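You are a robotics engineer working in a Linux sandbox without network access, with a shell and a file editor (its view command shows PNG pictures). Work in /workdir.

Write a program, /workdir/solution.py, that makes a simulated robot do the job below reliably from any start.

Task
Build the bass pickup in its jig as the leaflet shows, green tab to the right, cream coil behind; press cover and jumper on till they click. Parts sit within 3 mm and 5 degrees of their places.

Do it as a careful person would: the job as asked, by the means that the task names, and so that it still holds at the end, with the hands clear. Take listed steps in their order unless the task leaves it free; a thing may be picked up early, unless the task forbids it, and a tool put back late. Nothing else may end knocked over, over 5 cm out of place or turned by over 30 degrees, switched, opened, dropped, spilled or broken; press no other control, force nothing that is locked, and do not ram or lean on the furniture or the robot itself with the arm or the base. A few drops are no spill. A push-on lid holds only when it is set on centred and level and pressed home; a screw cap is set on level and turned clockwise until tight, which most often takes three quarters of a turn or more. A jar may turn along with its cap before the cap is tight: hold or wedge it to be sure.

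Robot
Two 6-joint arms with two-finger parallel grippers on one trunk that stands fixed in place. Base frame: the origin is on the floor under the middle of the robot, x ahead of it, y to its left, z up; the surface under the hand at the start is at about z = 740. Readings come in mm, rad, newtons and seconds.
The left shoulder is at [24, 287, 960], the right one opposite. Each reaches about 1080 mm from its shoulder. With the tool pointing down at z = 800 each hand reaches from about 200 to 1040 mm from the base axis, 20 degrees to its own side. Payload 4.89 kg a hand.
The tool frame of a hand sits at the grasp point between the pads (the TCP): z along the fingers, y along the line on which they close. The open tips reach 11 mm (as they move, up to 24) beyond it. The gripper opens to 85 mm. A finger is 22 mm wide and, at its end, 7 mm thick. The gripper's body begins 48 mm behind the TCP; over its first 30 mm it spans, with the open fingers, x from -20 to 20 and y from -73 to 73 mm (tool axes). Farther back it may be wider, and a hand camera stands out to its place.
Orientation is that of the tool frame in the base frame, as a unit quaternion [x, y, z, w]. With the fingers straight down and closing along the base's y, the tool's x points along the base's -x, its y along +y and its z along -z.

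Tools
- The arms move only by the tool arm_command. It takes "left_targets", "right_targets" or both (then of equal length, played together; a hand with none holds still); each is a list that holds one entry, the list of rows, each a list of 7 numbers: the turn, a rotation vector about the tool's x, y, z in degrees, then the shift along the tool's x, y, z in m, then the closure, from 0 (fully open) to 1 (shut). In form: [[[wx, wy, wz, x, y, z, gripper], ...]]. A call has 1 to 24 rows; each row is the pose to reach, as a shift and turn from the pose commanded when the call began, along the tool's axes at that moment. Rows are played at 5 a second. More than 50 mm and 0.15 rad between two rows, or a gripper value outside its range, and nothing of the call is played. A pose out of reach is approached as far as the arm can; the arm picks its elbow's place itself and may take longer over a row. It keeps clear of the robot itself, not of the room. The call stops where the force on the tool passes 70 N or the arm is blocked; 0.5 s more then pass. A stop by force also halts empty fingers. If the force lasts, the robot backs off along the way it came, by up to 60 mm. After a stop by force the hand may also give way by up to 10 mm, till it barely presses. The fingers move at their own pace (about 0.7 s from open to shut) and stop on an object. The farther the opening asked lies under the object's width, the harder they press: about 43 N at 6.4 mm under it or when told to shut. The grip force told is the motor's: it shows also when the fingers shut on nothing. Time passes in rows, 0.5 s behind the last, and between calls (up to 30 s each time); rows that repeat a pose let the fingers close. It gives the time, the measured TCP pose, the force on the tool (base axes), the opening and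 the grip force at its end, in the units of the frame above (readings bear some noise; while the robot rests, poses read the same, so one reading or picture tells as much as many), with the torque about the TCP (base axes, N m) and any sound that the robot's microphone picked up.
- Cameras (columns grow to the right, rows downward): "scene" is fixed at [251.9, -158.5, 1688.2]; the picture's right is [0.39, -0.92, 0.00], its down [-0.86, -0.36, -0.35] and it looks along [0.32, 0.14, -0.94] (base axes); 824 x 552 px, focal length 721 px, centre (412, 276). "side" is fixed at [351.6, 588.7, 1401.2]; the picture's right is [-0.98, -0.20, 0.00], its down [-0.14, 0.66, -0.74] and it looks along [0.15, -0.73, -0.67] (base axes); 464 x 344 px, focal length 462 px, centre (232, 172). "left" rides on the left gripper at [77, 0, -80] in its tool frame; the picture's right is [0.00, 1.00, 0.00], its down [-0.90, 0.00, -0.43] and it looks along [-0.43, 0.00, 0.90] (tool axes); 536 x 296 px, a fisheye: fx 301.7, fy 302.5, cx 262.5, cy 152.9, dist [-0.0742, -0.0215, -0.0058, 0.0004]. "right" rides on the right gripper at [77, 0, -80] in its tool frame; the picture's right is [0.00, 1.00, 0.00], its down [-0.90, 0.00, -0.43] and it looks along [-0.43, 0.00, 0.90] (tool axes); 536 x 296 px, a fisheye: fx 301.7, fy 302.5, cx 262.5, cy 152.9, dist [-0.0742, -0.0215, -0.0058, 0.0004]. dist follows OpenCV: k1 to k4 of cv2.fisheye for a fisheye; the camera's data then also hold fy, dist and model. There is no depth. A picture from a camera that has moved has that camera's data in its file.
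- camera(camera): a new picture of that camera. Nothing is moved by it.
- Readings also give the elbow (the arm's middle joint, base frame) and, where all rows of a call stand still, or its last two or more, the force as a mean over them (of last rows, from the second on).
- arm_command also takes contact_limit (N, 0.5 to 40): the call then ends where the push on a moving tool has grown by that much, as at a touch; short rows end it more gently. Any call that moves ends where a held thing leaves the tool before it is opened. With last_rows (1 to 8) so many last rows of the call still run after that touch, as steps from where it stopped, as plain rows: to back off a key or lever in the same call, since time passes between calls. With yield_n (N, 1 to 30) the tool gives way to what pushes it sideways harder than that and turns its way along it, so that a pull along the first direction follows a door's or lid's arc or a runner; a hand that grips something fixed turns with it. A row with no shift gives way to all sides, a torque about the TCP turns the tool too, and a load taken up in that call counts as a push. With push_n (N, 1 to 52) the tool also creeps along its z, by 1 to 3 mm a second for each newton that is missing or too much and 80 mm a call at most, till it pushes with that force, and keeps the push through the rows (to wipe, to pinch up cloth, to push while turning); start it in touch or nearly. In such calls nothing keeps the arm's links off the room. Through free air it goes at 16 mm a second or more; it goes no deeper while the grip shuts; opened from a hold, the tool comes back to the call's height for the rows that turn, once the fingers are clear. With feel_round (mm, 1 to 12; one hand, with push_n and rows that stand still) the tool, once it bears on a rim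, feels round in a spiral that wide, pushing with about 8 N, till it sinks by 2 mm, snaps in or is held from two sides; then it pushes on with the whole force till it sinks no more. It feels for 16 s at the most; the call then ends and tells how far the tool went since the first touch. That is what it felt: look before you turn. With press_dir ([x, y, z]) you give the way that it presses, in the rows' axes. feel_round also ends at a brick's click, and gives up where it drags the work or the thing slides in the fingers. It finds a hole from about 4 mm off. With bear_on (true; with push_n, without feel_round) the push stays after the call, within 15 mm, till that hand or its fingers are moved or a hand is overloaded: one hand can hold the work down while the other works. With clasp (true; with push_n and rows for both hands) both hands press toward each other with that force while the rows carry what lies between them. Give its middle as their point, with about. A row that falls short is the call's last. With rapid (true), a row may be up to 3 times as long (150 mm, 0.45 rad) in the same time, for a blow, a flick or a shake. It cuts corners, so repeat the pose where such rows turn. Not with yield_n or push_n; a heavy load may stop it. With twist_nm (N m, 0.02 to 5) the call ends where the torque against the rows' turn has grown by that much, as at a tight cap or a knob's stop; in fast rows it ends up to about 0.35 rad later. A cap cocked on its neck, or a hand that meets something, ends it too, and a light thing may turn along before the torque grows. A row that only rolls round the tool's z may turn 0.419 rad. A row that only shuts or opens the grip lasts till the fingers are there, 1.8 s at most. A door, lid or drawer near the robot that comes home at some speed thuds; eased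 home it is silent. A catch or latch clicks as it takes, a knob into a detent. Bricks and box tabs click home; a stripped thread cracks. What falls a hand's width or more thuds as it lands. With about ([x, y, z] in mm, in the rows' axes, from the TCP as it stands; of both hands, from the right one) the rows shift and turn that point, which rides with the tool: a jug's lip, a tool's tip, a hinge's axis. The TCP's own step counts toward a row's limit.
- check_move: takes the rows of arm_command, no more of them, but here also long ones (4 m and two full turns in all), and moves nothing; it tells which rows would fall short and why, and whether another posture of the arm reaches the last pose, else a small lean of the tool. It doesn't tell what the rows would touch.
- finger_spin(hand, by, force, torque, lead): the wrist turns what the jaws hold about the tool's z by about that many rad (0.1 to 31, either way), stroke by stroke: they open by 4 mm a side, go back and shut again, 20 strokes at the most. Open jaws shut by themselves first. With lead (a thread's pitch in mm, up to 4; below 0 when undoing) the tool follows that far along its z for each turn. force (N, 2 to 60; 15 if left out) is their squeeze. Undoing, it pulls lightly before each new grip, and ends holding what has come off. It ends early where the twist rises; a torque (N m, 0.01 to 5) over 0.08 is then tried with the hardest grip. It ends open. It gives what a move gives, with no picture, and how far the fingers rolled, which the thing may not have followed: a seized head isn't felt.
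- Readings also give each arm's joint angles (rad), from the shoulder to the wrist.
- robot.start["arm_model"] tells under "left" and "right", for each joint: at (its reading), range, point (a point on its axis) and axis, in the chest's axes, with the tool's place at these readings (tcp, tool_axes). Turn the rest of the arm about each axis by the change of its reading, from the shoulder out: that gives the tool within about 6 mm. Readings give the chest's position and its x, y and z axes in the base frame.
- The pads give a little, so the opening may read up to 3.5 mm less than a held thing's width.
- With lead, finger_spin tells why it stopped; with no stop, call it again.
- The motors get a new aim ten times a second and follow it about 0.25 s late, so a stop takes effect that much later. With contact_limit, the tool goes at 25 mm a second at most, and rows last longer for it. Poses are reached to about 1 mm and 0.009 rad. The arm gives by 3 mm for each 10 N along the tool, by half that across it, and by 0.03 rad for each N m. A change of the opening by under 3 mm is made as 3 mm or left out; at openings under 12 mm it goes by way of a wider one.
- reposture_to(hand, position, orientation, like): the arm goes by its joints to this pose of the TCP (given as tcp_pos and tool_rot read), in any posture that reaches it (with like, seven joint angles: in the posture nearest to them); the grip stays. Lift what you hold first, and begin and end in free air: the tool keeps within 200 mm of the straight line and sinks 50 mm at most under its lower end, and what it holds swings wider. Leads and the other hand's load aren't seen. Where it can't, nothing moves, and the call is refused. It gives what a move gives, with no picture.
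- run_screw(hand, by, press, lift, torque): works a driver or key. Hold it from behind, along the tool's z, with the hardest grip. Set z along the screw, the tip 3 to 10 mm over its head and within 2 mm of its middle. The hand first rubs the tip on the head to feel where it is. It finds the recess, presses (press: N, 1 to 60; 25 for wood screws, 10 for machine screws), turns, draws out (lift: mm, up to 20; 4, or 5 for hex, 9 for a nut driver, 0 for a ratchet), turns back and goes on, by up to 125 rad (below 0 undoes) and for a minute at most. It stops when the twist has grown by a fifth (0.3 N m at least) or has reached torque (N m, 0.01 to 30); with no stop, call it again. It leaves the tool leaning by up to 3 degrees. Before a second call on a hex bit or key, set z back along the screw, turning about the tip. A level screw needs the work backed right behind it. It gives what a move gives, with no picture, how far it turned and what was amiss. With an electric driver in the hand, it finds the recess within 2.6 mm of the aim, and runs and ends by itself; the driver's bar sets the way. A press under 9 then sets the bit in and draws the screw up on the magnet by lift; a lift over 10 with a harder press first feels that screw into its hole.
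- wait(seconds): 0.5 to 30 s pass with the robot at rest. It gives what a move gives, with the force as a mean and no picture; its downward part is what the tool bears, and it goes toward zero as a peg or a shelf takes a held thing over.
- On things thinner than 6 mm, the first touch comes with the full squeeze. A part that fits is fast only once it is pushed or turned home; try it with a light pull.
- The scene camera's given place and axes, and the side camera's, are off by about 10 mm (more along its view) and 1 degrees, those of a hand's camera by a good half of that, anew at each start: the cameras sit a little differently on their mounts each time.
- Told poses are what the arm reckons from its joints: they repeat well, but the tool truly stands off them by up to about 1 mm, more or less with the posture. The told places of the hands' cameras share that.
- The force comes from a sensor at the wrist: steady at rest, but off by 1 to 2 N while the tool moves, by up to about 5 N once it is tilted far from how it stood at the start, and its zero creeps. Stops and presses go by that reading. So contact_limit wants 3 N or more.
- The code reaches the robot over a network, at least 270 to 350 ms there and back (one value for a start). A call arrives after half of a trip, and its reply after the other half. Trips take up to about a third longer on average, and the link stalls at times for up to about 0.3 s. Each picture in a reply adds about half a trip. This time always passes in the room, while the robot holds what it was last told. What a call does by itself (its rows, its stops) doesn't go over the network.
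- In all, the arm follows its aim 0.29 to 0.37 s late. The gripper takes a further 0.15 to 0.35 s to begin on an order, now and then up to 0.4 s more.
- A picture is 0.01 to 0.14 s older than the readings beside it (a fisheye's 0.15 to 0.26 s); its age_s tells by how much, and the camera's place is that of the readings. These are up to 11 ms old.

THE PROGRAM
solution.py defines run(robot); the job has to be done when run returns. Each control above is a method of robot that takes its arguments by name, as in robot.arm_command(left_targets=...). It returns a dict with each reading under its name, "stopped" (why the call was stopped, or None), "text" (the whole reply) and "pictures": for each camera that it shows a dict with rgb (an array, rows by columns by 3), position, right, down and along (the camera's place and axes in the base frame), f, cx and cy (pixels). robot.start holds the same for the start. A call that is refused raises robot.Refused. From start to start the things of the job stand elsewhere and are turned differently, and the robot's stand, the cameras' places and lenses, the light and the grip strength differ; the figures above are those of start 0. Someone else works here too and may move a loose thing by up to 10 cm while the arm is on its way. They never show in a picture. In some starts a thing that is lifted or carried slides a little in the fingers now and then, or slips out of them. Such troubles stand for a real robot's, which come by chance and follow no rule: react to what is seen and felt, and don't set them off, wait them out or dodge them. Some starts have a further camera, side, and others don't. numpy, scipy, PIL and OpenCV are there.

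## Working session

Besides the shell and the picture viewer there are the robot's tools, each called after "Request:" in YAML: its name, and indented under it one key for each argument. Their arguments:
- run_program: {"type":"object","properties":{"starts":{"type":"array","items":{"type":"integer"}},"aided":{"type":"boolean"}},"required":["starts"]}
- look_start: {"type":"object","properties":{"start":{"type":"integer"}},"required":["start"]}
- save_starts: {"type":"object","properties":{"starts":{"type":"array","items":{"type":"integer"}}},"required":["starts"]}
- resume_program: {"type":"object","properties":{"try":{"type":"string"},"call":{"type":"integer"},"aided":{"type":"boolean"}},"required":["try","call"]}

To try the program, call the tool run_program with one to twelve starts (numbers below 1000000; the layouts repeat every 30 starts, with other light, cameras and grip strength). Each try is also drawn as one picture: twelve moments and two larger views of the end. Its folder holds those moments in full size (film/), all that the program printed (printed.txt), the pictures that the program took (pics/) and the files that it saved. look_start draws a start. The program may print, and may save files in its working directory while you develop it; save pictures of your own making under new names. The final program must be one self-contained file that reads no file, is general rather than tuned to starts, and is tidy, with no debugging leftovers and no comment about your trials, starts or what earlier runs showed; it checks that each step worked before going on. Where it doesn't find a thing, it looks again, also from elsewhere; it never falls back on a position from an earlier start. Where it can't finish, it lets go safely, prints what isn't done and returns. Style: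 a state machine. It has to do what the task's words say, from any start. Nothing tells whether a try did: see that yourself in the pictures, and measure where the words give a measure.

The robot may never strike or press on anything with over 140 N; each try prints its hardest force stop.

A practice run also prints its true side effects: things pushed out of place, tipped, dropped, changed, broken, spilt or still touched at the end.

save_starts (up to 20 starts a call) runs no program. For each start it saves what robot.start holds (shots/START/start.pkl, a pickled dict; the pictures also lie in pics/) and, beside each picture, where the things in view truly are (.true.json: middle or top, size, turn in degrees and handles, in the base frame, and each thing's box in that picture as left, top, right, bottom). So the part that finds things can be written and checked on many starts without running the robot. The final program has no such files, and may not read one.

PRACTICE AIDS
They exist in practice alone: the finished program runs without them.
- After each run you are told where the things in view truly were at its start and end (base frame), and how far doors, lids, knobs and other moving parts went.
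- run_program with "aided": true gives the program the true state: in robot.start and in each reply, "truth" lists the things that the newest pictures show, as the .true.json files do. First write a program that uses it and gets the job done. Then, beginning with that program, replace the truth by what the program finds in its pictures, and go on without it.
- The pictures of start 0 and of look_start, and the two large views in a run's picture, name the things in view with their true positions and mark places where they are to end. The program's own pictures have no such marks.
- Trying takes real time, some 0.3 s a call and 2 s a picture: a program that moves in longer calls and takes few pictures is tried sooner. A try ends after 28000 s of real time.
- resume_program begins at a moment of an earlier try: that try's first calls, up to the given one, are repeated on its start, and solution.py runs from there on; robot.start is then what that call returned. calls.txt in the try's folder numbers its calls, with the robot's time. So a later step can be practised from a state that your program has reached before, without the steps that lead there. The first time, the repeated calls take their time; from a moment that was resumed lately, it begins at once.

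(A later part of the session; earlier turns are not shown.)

```bash
cd /workdir && sed -n 1,520p solution.py
```

```text
"""Builds the bass pickup in its jig: plate, magnet, black and cream coil, eight pole pieces, cover and jumper.

The hand cameras are first measured against the empty jig, and then survey the bench. Each part is found by laying
its model on the colour edges in the pictures, gripped where there is room, stood up if it lies on its side, lined
up over its seat by sight, lowered by feel, and pressed home with the finger tips, which also feel its height.
After a setback the hand gets clear, sets down what it holds, and the bench is surveyed anew.

Lengths are in mm and angles in degrees; a pose is a 4 by 4 matrix.
"""
import contextlib
import copy
import itertools
import re
from dataclasses import dataclass

import cv2
import numpy as np
from scipy.optimize import least_squares
from scipy.spatial import ConvexHull
from scipy.spatial.transform import Rotation

CORNERS = ((1, 1), (-1, 1), (-1, -1), (1, -1))
ANY, WOOD, RED, GREEN, BRASS, BLACK, GREY, STEEL, CREAM, COPPER, SLATE, WHITE, HOLE, HIDDEN = range(14)


class Setback(Exception):
    """A step has not worked as it should."""


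def require(condition, trouble):
    if not condition:
        raise Setback(trouble)


# ---------------------------------------------------------------- geometry

def rot(axis, degrees):
    return Rotation.from_euler(axis, degrees, degrees=True).as_matrix()


def frame(position=(0, 0, 0), axes=np.eye(3)):
    pose = np.eye(4)
    pose[:3, :3], pose[:3, 3] = axes, position
    return pose


def shift(x=0.0, y=0.0, z=0.0):
    return frame((x, y, z))


def turn(axis, degrees):
    return frame(axes=rot(axis, degrees))


def nudge(step):
    """The pose of six numbers: a shift in mm and a rotation vector in degrees."""
    return frame(step[:3], cv2.Rodrigues(np.radians(np.array(step[3:6], float)))[0])


def inverse(pose):
    return frame(-pose[:3, 3] @ pose[:3, :3], pose[:3, :3].T)


def apply(pose, points):
    return np.asarray(points, float) @ pose[:3, :3].T + pose[:3, 3]


def unit(vectors):
    return vectors / (np.linalg.norm(vectors, axis=-1, keepdims=True) + 1e-12)


def heading(pose):
    return np.degrees(np.arctan2(pose[1, 0], pose[0, 0]))


def tilt(pose):
    return np.degrees(np.arccos(np.clip(pose[2, 2], -1, 1)))


def wrap(degrees):
    return (degrees + 180) % 360 - 180


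def raised(pose, height):
    return shift(z=height) @ pose


def difference(a, b):
    """Pose b seen from pose a, as the six numbers that nudge takes."""
    step = inverse(a) @ b
    return np.r_[step[:3, 3], Rotation.from_matrix(step[:3, :3]).as_rotvec(degrees=True)]


def distance(a, b):
    return np.linalg.norm(a[:3, 3] - b[:3, 3])


def angle(a, b):
    return np.linalg.norm(difference(a, b)[3:])


class Solid:
    """A convex solid of one colour between two rings of corners."""

    def __init__(self, lower, upper, colour):
        lower, upper = np.array(lower, float), np.array(upper, float)
        self.rings, self.colour = (lower, upper), colour
        corners = np.vstack([lower, upper])
        self.planes = np.unique(np.round(ConvexHull(corners).equations, 4), axis=0)
        self.middle = corners.mean(0)
        self.radius = np.linalg.norm(corners - self.middle, axis=1).max()
        starts = np.vstack([lower, upper, lower])
        ends = np.vstack([np.roll(lower, 1, 0), np.roll(upper, 1, 0), upper])
        points, tangents = [], []
        for a, b in zip(starts, ends):
            length = np.linalg.norm(b - a)
            if length > 0.4:
                count = max(1, round(length / 1.2))
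                points.append(a + np.outer((np.arange(count) + 0.5) / count, b - a))
                tangents.append(np.tile((b - a) / length, (count, 1)))
        self.points, self.tangents = np.vstack(points), np.vstack(tangents)

    def moved(self, pose, colour=None):
        other = copy.copy(self)
        normals = self.planes[:, :3] @ pose[:3, :3].T
        other.planes = np.c_[normals, self.planes[:, 3] - normals @ pose[:3, 3]]
        other.rings = tuple(apply(pose, ring) for ring in self.rings)
        other.middle, other.points = apply(pose, self.middle), apply(pose, self.points)
        other.tangents = self.tangents @ pose[:3, :3].T
        other.colour = colour or self.colour
        return other

    def clearance(self, points):
        """How far points lie outside the solid, at least; below zero inside it."""
        return (points @ self.planes[:, :3].T + self.planes[:, 3]).max(-1)


def prism(outline, low, high, colour):
    outline = np.array(outline, float)
    return Solid(*(np.c_[outline, np.full(len(outline), z)] for z in (low, high)), colour)


def rectangle(xs, ys):
    return [(xs[0], ys[0]), (xs[1], ys[0]), (xs[1], ys[1]), (xs[0], ys[1])]


def box(xs, ys, zs, colour):
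    return prism(rectangle(xs, ys), *zs, colour)


def rounded(half_x, half_y, radius):
    arcs = [(sx, sy, np.radians(90 * k + a)) for k, (sx, sy) in enumerate(CORNERS) for a in (0, 30, 60, 90)]
    return [(sx * (half_x - radius) + radius * np.cos(a), sy * (half_y - radius) + radius * np.sin(a))
            for sx, sy, a in arcs]


def cylinder(x, y, diameter, low, high, colour):
    count = 24 if diameter > 5 else 12
    around = np.arange(count) * 2 * np.pi / count
    radius = diameter / (1 + np.cos(np.pi / count))
    return prism(np.c_[x + radius * np.cos(around), y + radius * np.sin(around)], low, high, colour)


def moved(solids, pose, colour=None):
    return [solid.moved(pose, colour) for solid in solids]


def gap(solids, others, enough):
    """The least distance between two sets of solids, up to enough; below zero where they overlap."""
    least = enough
    for a, b in itertools.product(solids, others):
        if max(a.clearance(b.middle) - b.radius, b.clearance(a.middle) - a.radius) < least:
            least = min(least, a.clearance(b.points[::2]).min(), b.clearance(a.points[::2]).min())
    return least


def cast(solids, origin, rays):
    """Range and colour of the first solid along each unit ray."""
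    ranges, colours = np.full(len(rays), np.inf), np.zeros(len(rays), int)
    for solid in solids:
        to_middle = solid.middle - origin
        near = np.flatnonzero(to_middle @ to_middle - (rays @ to_middle) ** 2 < solid.radius ** 2)
        slope = rays[near] @ solid.planes[:, :3].T + 1e-12
        crossing = -(solid.planes[:, :3] @ origin + solid.planes[:, 3]) / slope
        enter = np.where(slope < 0, crossing, -np.inf).max(1)
        leave = np.where(slope > 0, crossing, np.inf).min(1)
        hit = (enter < leave) & (enter > 0) & (enter < ranges[near])
        ranges[near[hit]], colours[near[hit]] = enter[hit], solid.colour
    return ranges, colours


# ---------------------------------------------------------------- the kit
# Each part has its origin under its middle, x along its length and z up. The jig's origin lies on
# its board between the corner stops, with x toward the green tab (right) and y toward the back.

BOARD_HEIGHT = 14.2
PIN_X, ROW_Y = 41.5, 11.0
POLE_XS = (-28.5, -9.5, 9.5, 28.5)
PLATE_TOP, COIL_SEAT, COIL_HEIGHT, POLE_LENGTH = 3.0, 8.0, 12.0, 22.0


def corner_stop(sx, sy):
    def leg(foot, top):
        return Solid(*([(sx * x, sy * y, z) for x, y in rectangle(*extent)]
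                       for extent, z in ((foot, 0.8), (top, 5.5))), RED)
    return [leg(((34, 56), (25.3, 31)), ((34, 56), (26.7, 31))),
            leg(((50.3, 56), (13, 27)), ((51.7, 56), (13, 27)))]


def holes(rows, height, pole_size, pin_size):
    sizes = [(x, pole_size) for x in POLE_XS] + [(x, pin_size) for x in (-PIN_X, PIN_X)]
    return [cylinder(x, y, size, height - 0.1, height + 0.03, HOLE) for x, size in sizes for y in rows]


def coil(colour):
    return ([prism(rounded(46, 10.5, 6), z, z + 1.5, colour) for z in (0, 10.5)]
            + [prism(rounded(44.5, 9.7, 6), 1.5, 10.5, COPPER)] + holes([0], COIL_HEIGHT, 9.7, 3.6))


def pole(flank):
    """Its flank mirrors what is around. The top's outline is exact only where it does not border on the flank."""
    return [cylinder(0, 0, 9, 0, POLE_LENGTH - 0.6, flank), cylinder(0, 0, 8.4, POLE_LENGTH - 0.6, POLE_LENGTH, STEEL)]


JIG = ([solid for corner in CORNERS for solid in corner_stop(*corner)]
       + [cylinder(72 * sx, 36 * sy, 6.2, 0.6, 1.1, STEEL) for sx, sy in CORNERS])
BOARD = [box((-82, 82), (-46.5, 46.5), (-BOARD_HEIGHT, 0), WOOD)]
BENCH = [box((-350, 350), (-300, 300), (-BOARD_HEIGHT - 20, -BOARD_HEIGHT), WOOD)]
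# The heights at which a part may lie that has dropped onto the assembly.
LEDGES = [box((-50, 50), (-25, 25), (0, height), ANY) for height in (3, 8, 14, 20, 25)]
PLATE = ([box((-49.6, 49.6), (-24.5, 24.5), (0, PLATE_TOP), BRASS), box((49.6, 70), (-11, 11), (1.2, 2.8), GREEN)]
         + [box((36 * sx, 47.5 * sx), (6.5 * sy, 22.3 * sy), (PLATE_TOP, COIL_SEAT), BLACK) for sx, sy in CORNERS]
         + [box((42.5 * sx, 47.5 * sx), (-7, 7), (PLATE_TOP, COIL_SEAT), BLACK) for sx in (-1, 1)]
         + [cylinder(PIN_X * sx, ROW_Y * sy, 3, COIL_SEAT, 25, HIDDEN) for sx, sy in CORNERS])
MAGNET = [box((-42, 42), (-6, 6), (0, 5), GREY)]
POLE, FREE_POLE = pole(HIDDEN), pole(ANY)
COVER = [prism(rounded(50, 25, 3), 0, 20, BLACK)] + holes((-ROW_Y, ROW_Y), 20, 10.4, 4)
# The jumper measures 12 by 15 by 16; its rounded edges make its outline a little smaller.
JUMPER = [box((-5.9, 5.9), (-7.4, 7.4), (0, 15.65), RED)]
LYING_JUMPER = [box((-7.9, 7.9), (-7.4, 7.4), (0, 11.65), RED)]
# Only the upper band of a lying pole looks like steel; its flanks mirror the bench.
LYING_POLE = [box((-11, 11), (-3.2, 3.2), (6.8, 7.8), STEEL)]
RACK = [box((-166, 166), (-15.5, 15.5), (0, 11), WOOD)]
TRAY = [box((-47, 47), (-56, 56), (0, 4), SLATE)] + [box((x - 4, x + 4), (-54, 54), (4, 11), WOOD) for x in (-24, 24)]
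LEAFLET = [Solid(*([(x, y, z) for x, y in rectangle((-214, 214), ys)] for ys, z in (((-4, 200), 0), ((130, 145), 270))),
                 WHITE)]


# ---------------------------------------------------------------- pictures

# Middle and spread of each colour as log brightness, log red/green and log green/blue.
PALETTE = {
    WOOD: ((4.75, 0.26, 0.34), (0.45, 0.055, 0.065)),
    RED: ((4.35, 0.92, 0.07), (0.50, 0.22, 0.14)),
    GREEN: ((4.45, -0.40, 0.28), (0.40, 0.16, 0.11)),
    BRASS: ((5.10, 0.12, 0.40), (0.35, 0.035, 0.07)),
    BLACK: ((3.85, 0.05, 0.03), (0.42, 0.05, 0.06)),
    STEEL: ((4.85, 0.035, 0.025), (0.25, 0.05, 0.06)),
    WHITE: ((5.35, 0.02, 0.03), (0.22, 0.05, 0.06)),
    CREAM: ((5.27, 0.07, 0.18), (0.16, 0.035, 0.05)),
    COPPER: ((3.90, 0.75, 0.70), (0.40, 0.20, 0.24)),
    SLATE: ((4.52, -0.045, -0.045), (0.33, 0.035, 0.045)),
}
# The other colours that a surface takes on in glare or shade, and how much they count.
LOOKS = {
    BLACK: {STEEL: 0.5},
    GREY: {BLACK: 1.0, STEEL: 1.0},
    STEEL: {WHITE: 1.0, BLACK: 0.5},
    WHITE: {STEEL: 1.0, CREAM: 1.0},
    CREAM: {WHITE: 1.0},
    BRASS: {CREAM: 1.0, WHITE: 1.0},
}


def tones(rgb):
    logs = np.log(rgb + 12.0)
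    return np.stack([logs.mean(-1), logs[..., 0] - logs[..., 1], logs[..., 1] - logs[..., 2]], -1)


def balanced(picture_tones):
    """The tones without colour cast and exposure. The bench tells both: no other large area is as warm in hue."""
    samples = picture_tones[::4, ::4].reshape(-1, 3)
    samples = samples[samples[:, 0] >= min(4, np.median(samples[:, 0]))]
    samples = samples[np.argsort(samples[:, 1] + samples[:, 2])]
    wood = np.median(samples[int(0.75 * len(samples)):int(0.92 * len(samples))], axis=0)
    for reach in (0.12, 0.08, 0.06):
        misses = np.linalg.norm(samples[:, 1:] - wood[1:], axis=1)
        wood = np.median(samples[misses <= max(reach, misses.min())], axis=0)
    return picture_tones - wood + np.float32(PALETTE[WOOD][0])


class View:
    """One picture of a hand camera, with the camera's place."""

    def __init__(self, picture, mount=np.zeros(6)):
        u, _, vt = np.linalg.svd(np.array([picture[name] for name in ("right", "down", "along")]).T)
        self.told = frame(picture["position"], u @ vt)
        self.remount(mount)
        self.focal = np.array([picture["f"], picture["fy"]])
        self.centre = np.array([picture["cx"], picture["cy"]])
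        self.distortion = np.r_[picture["dist"][::-1], 1.0]
        self.rgb = cv2.GaussianBlur(picture["rgb"].astype(np.float32), (0, 0), 0.7)
        self.size = np.array(self.rgb.shape[1::-1])
        self.tones = balanced(tones(self.rgb))
        self.colours = self._classify()
        self.tool, self.fingers = None, []

    def remount(self, mount):
        self.pose = self.told @ nudge(mount)
        self.origin = self.pose[:3, 3]
        return self

    def _classify(self):
        shares = np.zeros(self.rgb.shape[:2] + (HIDDEN + 1,), np.float32)
        for colour, (middle, spread) in PALETTE.items():
            miss = (((self.tones - np.float32(middle)) / np.float32(spread)) ** 2).sum(-1)
            shares[..., colour] = (1 + miss / 8) ** -5.5 / np.prod(spread)
        mixing = np.eye(HIDDEN + 1, dtype=np.float32)
        for colour, looks in LOOKS.items():
            mixing[list(looks), colour] = list(looks.values())
        return shares / shares.sum(-1, keepdims=True) @ mixing

    def project(self, points):
        local = (points - self.origin) @ self.pose[:3, :3]
        aside = np.hypot(local[..., 0], local[..., 1]) + 1e-9
        off_axis = np.arctan2(aside, local[..., 2])
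        scale = off_axis * np.polyval(self.distortion, np.minimum(off_axis, 1.2) ** 2) / aside
        return local[..., :2] * scale[..., None] * self.focal + self.centre

    def rays(self, pixels):
        flat = (np.asarray(pixels, float) - self.centre) / self.focal
        radius = off_axis = np.linalg.norm(flat, axis=-1, keepdims=True)
        for _ in range(10):
            off_axis = radius / np.polyval(self.distortion, np.minimum(off_axis, 1.2) ** 2)
        return np.concatenate([unit(flat) * np.sin(off_axis), np.cos(off_axis)], -1) @ self.pose[:3, :3].T

    def on_level(self, pixels, height):
        rays = self.rays(pixels)
        return self.origin + rays * (height - self.origin[2]) / np.minimum(rays[..., 2:], -0.05)

    def shows(self, pixels, margin=2):
        inside = ((pixels > margin) & (pixels < self.size - 1 - margin)).all(-1)
        return inside & (np.linalg.norm((pixels - self.centre) / self.focal, axis=-1) < 0.87)

    def blobs(self, share, smallest):
        """Middle pixel and area of each patch in which the share is above a half."""
        count, _, stats, middles = cv2.connectedComponentsWithStats((share > 0.5).astype(np.uint8))
        return [(middles[k], stats[k, 4]) for k in range(1, count) if stats[k, 4] >= smallest]


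def sample(image, pixels):
    pixels = pixels.astype(np.float32)
    return cv2.remap(image, pixels[..., 0], pixels[..., 1], cv2.INTER_CUBIC, borderMode=cv2.BORDER_REPLICATE)


class Edges:
    """The colour edges that a model should show in a view, and the picture's edges near each."""

    def __init__(self, view, model, pose, reach, others=()):
        self.view = view
        solids = moved(model, pose)
        self._predict(solids, solids + view.fingers + list(others))
        self.points = apply(inverse(pose), self.points)
        self.offsets, self.strengths = np.zeros((2, len(self.points), 3))
        if len(self.points):
            self._search(reach)

    def _predict(self, solids, scene):
        view = self.view
        points = np.vstack([solid.points for solid in solids if solid.colour != HIDDEN])
        tangents = np.vstack([solid.tangents for solid in solids if solid.colour != HIDDEN])
        sight = points - view.origin
        ranges = np.linalg.norm(sight, axis=1)
        across = np.cross(unit(sight), tangents)
        keep = view.shows(view.project(points), 4) & (np.linalg.norm(across, axis=1) > 0.3)
        keep[keep] = cast(scene, view.origin, unit(sight[keep]))[0] > ranges[keep] - 0.6
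        points, sight, across, tangents = points[keep], sight[keep], unit(across[keep]), tangents[keep]
        sides = [cast(scene, view.origin, unit(sight + k * across))[1] for k in (-0.1, 0.1, -0.8, 0.8)]
        keep = (sides[0] != sides[1]) & (np.array(sides) != HIDDEN).all(0)
        keep &= ((sides[0] == sides[2]) | (sides[2] != sides[1])) & ((sides[1] == sides[3]) | (sides[3] != sides[0]))
        self.points, self.before, self.after = points[keep], sides[0][keep], sides[1][keep]
        self.pixels = view.project(self.points)
        self.normals = unit(view.project(self.points + 0.1 * tangents[keep]) - self.pixels)[:, ::-1] * (1, -1)
        sense = ((view.project(self.points + 0.1 * across[keep]) - self.pixels) * self.normals).sum(1)
        self.normals *= np.sign(sense)[:, None]

    def _search(self, reach):
        view, rows = self.view, np.arange(len(self.points))[:, None]
        steps = np.arange(-reach - 2, reach + 2.1, 0.5)
        lines = self.pixels[:, None] + self.normals[:, None] * steps[:, None]
        rgb = sample(view.rgb, lines)
        change = rgb[:, 5:-3] - rgb[:, 3:-5]
        slope = np.hypot(change.mean(-1), 2.5 * change.std(-1))
        level = (rgb[:, 8:] + rgb[:, :-8]).mean(-1) / 2 + 30
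        nearest = np.clip(np.round(lines), 0, view.size - 1).astype(int)
        shares = [view.colours[nearest[..., 1], nearest[..., 0], side[:, None]] for side in (self.before, self.after)]
        lead = shares[0] - shares[1]
        darker = 3 * (rgb[:, :-8] - rgb[:, 8:]).mean(-1) / level
        darker *= ((self.after == HOLE) * 1.0 - (self.before == HOLE))[:, None]
        belief = np.clip(1.5 * np.maximum(lead[:, :-8] - lead[:, 8:], darker), 0, 1)
        score = belief * np.clip(slope / level / 0.08, 0, 1) * view.shows(lines[:, 4:-4])
        left, middle, right = slope[:, :-2], slope[:, 1:-1], slope[:, 2:]
        score = score[:, 1:-1] * ((middle > left) & (middle >= right))
        places = steps[5:-5] + 0.25 * (right - left) / np.maximum(2 * middle - left - right, 1e-6)
        best = np.argsort(-score, axis=1)[:, :3]
        self.strengths = score[rows, best]
        self.offsets = np.where(self.strengths > 0, places[rows, best], 0)

    def displacement(self, pose):
        return ((self.view.project(apply(pose, self.points)) - self.pixels) * self.normals).sum(1)


def align(edges, displacements, spreads, start, reach):
    """The numbers, near zero within their spreads, that best lay the predicted edges on the seen ones.

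    Also gives how well each edge point is matched, from 0 to 1.
    """
    offsets, strengths = (np.vstack([getattr(e, name) for e in edges]) for name in ("offsets", "strengths"))
    rows, numbers, prior = np.arange(len(offsets)), np.array(start, float), np.diag(np.asarray(spreads, float) ** -2)
    now = displacements(numbers)
    slopes = np.stack([(displacements(numbers + step) - now) / 0.01 for step in 0.01 * np.eye(len(numbers))], 1)
    for width in np.geomspace(max(reach / 2, 1), 0.8, 12):
        misses = offsets - (now + slopes @ (numbers - start))[:, None]
        weights = strengths / (1 + (misses / width) ** 2) ** 2
        best = weights.argmax(1)
        weighted = slopes.T * weights[rows, best] / width ** 2
        numbers += np.linalg.solve(weighted @ slopes + prior, weighted @ misses[rows, best] - prior @ numbers)
    return numbers, (strengths * np.exp(-(misses / 1.5) ** 2)).max(1)


def fit(model, guess, views, spreads, reach=8, others=()):
    """The model's pose that best explains the views, and the share of its edges that is seen there.

    spreads tell how far it may be from the guess along and about its own axes (mm, degrees).
    """
    numbers, match = np.zeros(6), 0.0
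    for span in (reach, min(reach, 5), 3):
        pose = guess @ nudge(numbers)
        edges = [Edges(view, model, pose, span, others) for view in views]
        if sum(len(e.points) for e in edges) < 4:
            return guess, 0.0
        numbers, matched = align(
            edges, lambda n: np.concatenate([e.displacement(guess @ nudge(n)) for e in edges]), spreads, numbers, span)
        match = matched.mean()
    return guess @ nudge(numbers), match


# ---------------------------------------------------------------- the hands

FULL_OPENING, FINGER_HALF_WIDTH = 85.0, 11.0
FINGERS_DOWN = np.diag([-1.0, 1.0, -1.0])
CAMERA_PLACE, CAMERA_SIGHT = np.array([77.0, 0.0, -80.0]), unit(np.array([-0.43, 0.0, 0.9]))
HAND_BODY = [box((-38, 38), (-45, 45), (-142, -78), HIDDEN), cylinder(0, 0, 110, -300, -142, HIDDEN),
             box((38, 104), (-22, 22), (-128, -70), HIDDEN)]


def tip_length(opening):
    """How far the finger tips reach beyond the TCP."""
    return np.interp(opening, (0, 12, 21, 34.5, 51, 68.4, 85), (23.8, 24.2, 24.0, 23.2, 20.8, 16.8, 11.0))


def fingers(opening):
    """The fingers in the tool frame."""
    tip, inner = tip_length(opening), opening / 2
    return [box((-half, half), (s * (inner + near), s * (inner + far)), (tip - top, tip - foot), HIDDEN)
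            for s in (-1, 1) for half, near, far, foot, top in
            ((FINGER_HALF_WIDTH, 0, 7.3, 0, 38), (8, 7, 16, 10, 42), (19, 0, 31, 42, 102))]


def pinch(opening, x, height, yaw=0.0, lean=0.0):
    """The tool pose that has the middle of the finger tips at that place.

    At yaw 0 the fingers close along y and the camera is toward -x; a lean above 0 lifts the camera.
    """
    axes = rot("z", yaw) @ rot("y", lean) @ FINGERS_DOWN
    return frame(np.array([x, 0, height]) - axes[:, 2] * tip_length(opening), axes)


def viewpoint(target, span, yaw=0.0, lean=0.0):
    """The tool pose from which the camera looks at the target over that span; straight down at lean 25."""
    axes = rot("z", yaw) @ rot("y", lean) @ FINGERS_DOWN
    return frame(target - axes @ (CAMERA_PLACE + span * CAMERA_SIGHT), axes)


def between(a, b, share):
    return a @ nudge(difference(a, b) * share)


class Hand:
    """One arm with its gripper and camera. Poses are kept in the base frame."""

    def __init__(self, robot, side):
        self.robot, self.side = robot, side
        self.sign = 1 if side == "left" else -1
        self.mount, self.jig = np.zeros(6), None
        self.closure, self.clicked = 0.0, False
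        self._read(robot.start)
        self.aim = self.pose
        self.told_cameras = [difference(self.pose, View(robot.start["pictures"][side]).told)]
        arm = robot.start["arm_model"][side]
        chest = frame(robot.start["chest position"], np.transpose(robot.start["chest axes"]))
        self.shoulder = apply(chest, arm["point"][0])
        self.wrist_offset = np.subtract(arm["tcp"], arm["point"][0]) @ arm["axis"][1]
        self.rest = frame(self.shoulder + (320, 80 * self.sign, 60), FINGERS_DOWN)

    def _read(self, reply):
        def reading(name):
            return np.array(reply[f"{self.side}_{name}"], float)
        self.reply = reply
        self.pose = frame(reading("tcp_pos"), Rotation.from_quat(reading("tool_rot")).as_matrix())
        self.force, self.opening = reading("ft_force"), float(reading("gripper_width"))

    def _play(self, poses, **options):
        """Plays one row for each pose; tells whether the call ran to its end."""
        steps = [difference(self.aim, pose) for pose in poses]
        rows = [[float(value) for value in (*step[3:], *step[:3] / 1000, self.closure)] for step in steps]
        self._read(self.robot.arm_command(**{self.side + "_targets": [rows]}, **options))
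        slack = 1.0 + 0.3 * np.linalg.norm(self.force)
        followed = distance(poses[-1], self.pose) < slack and angle(poses[-1], self.pose) < slack
        self.aim = between(poses[-1], self.pose, 0.4) if followed and not self.reply["stopped"] else self.pose
```

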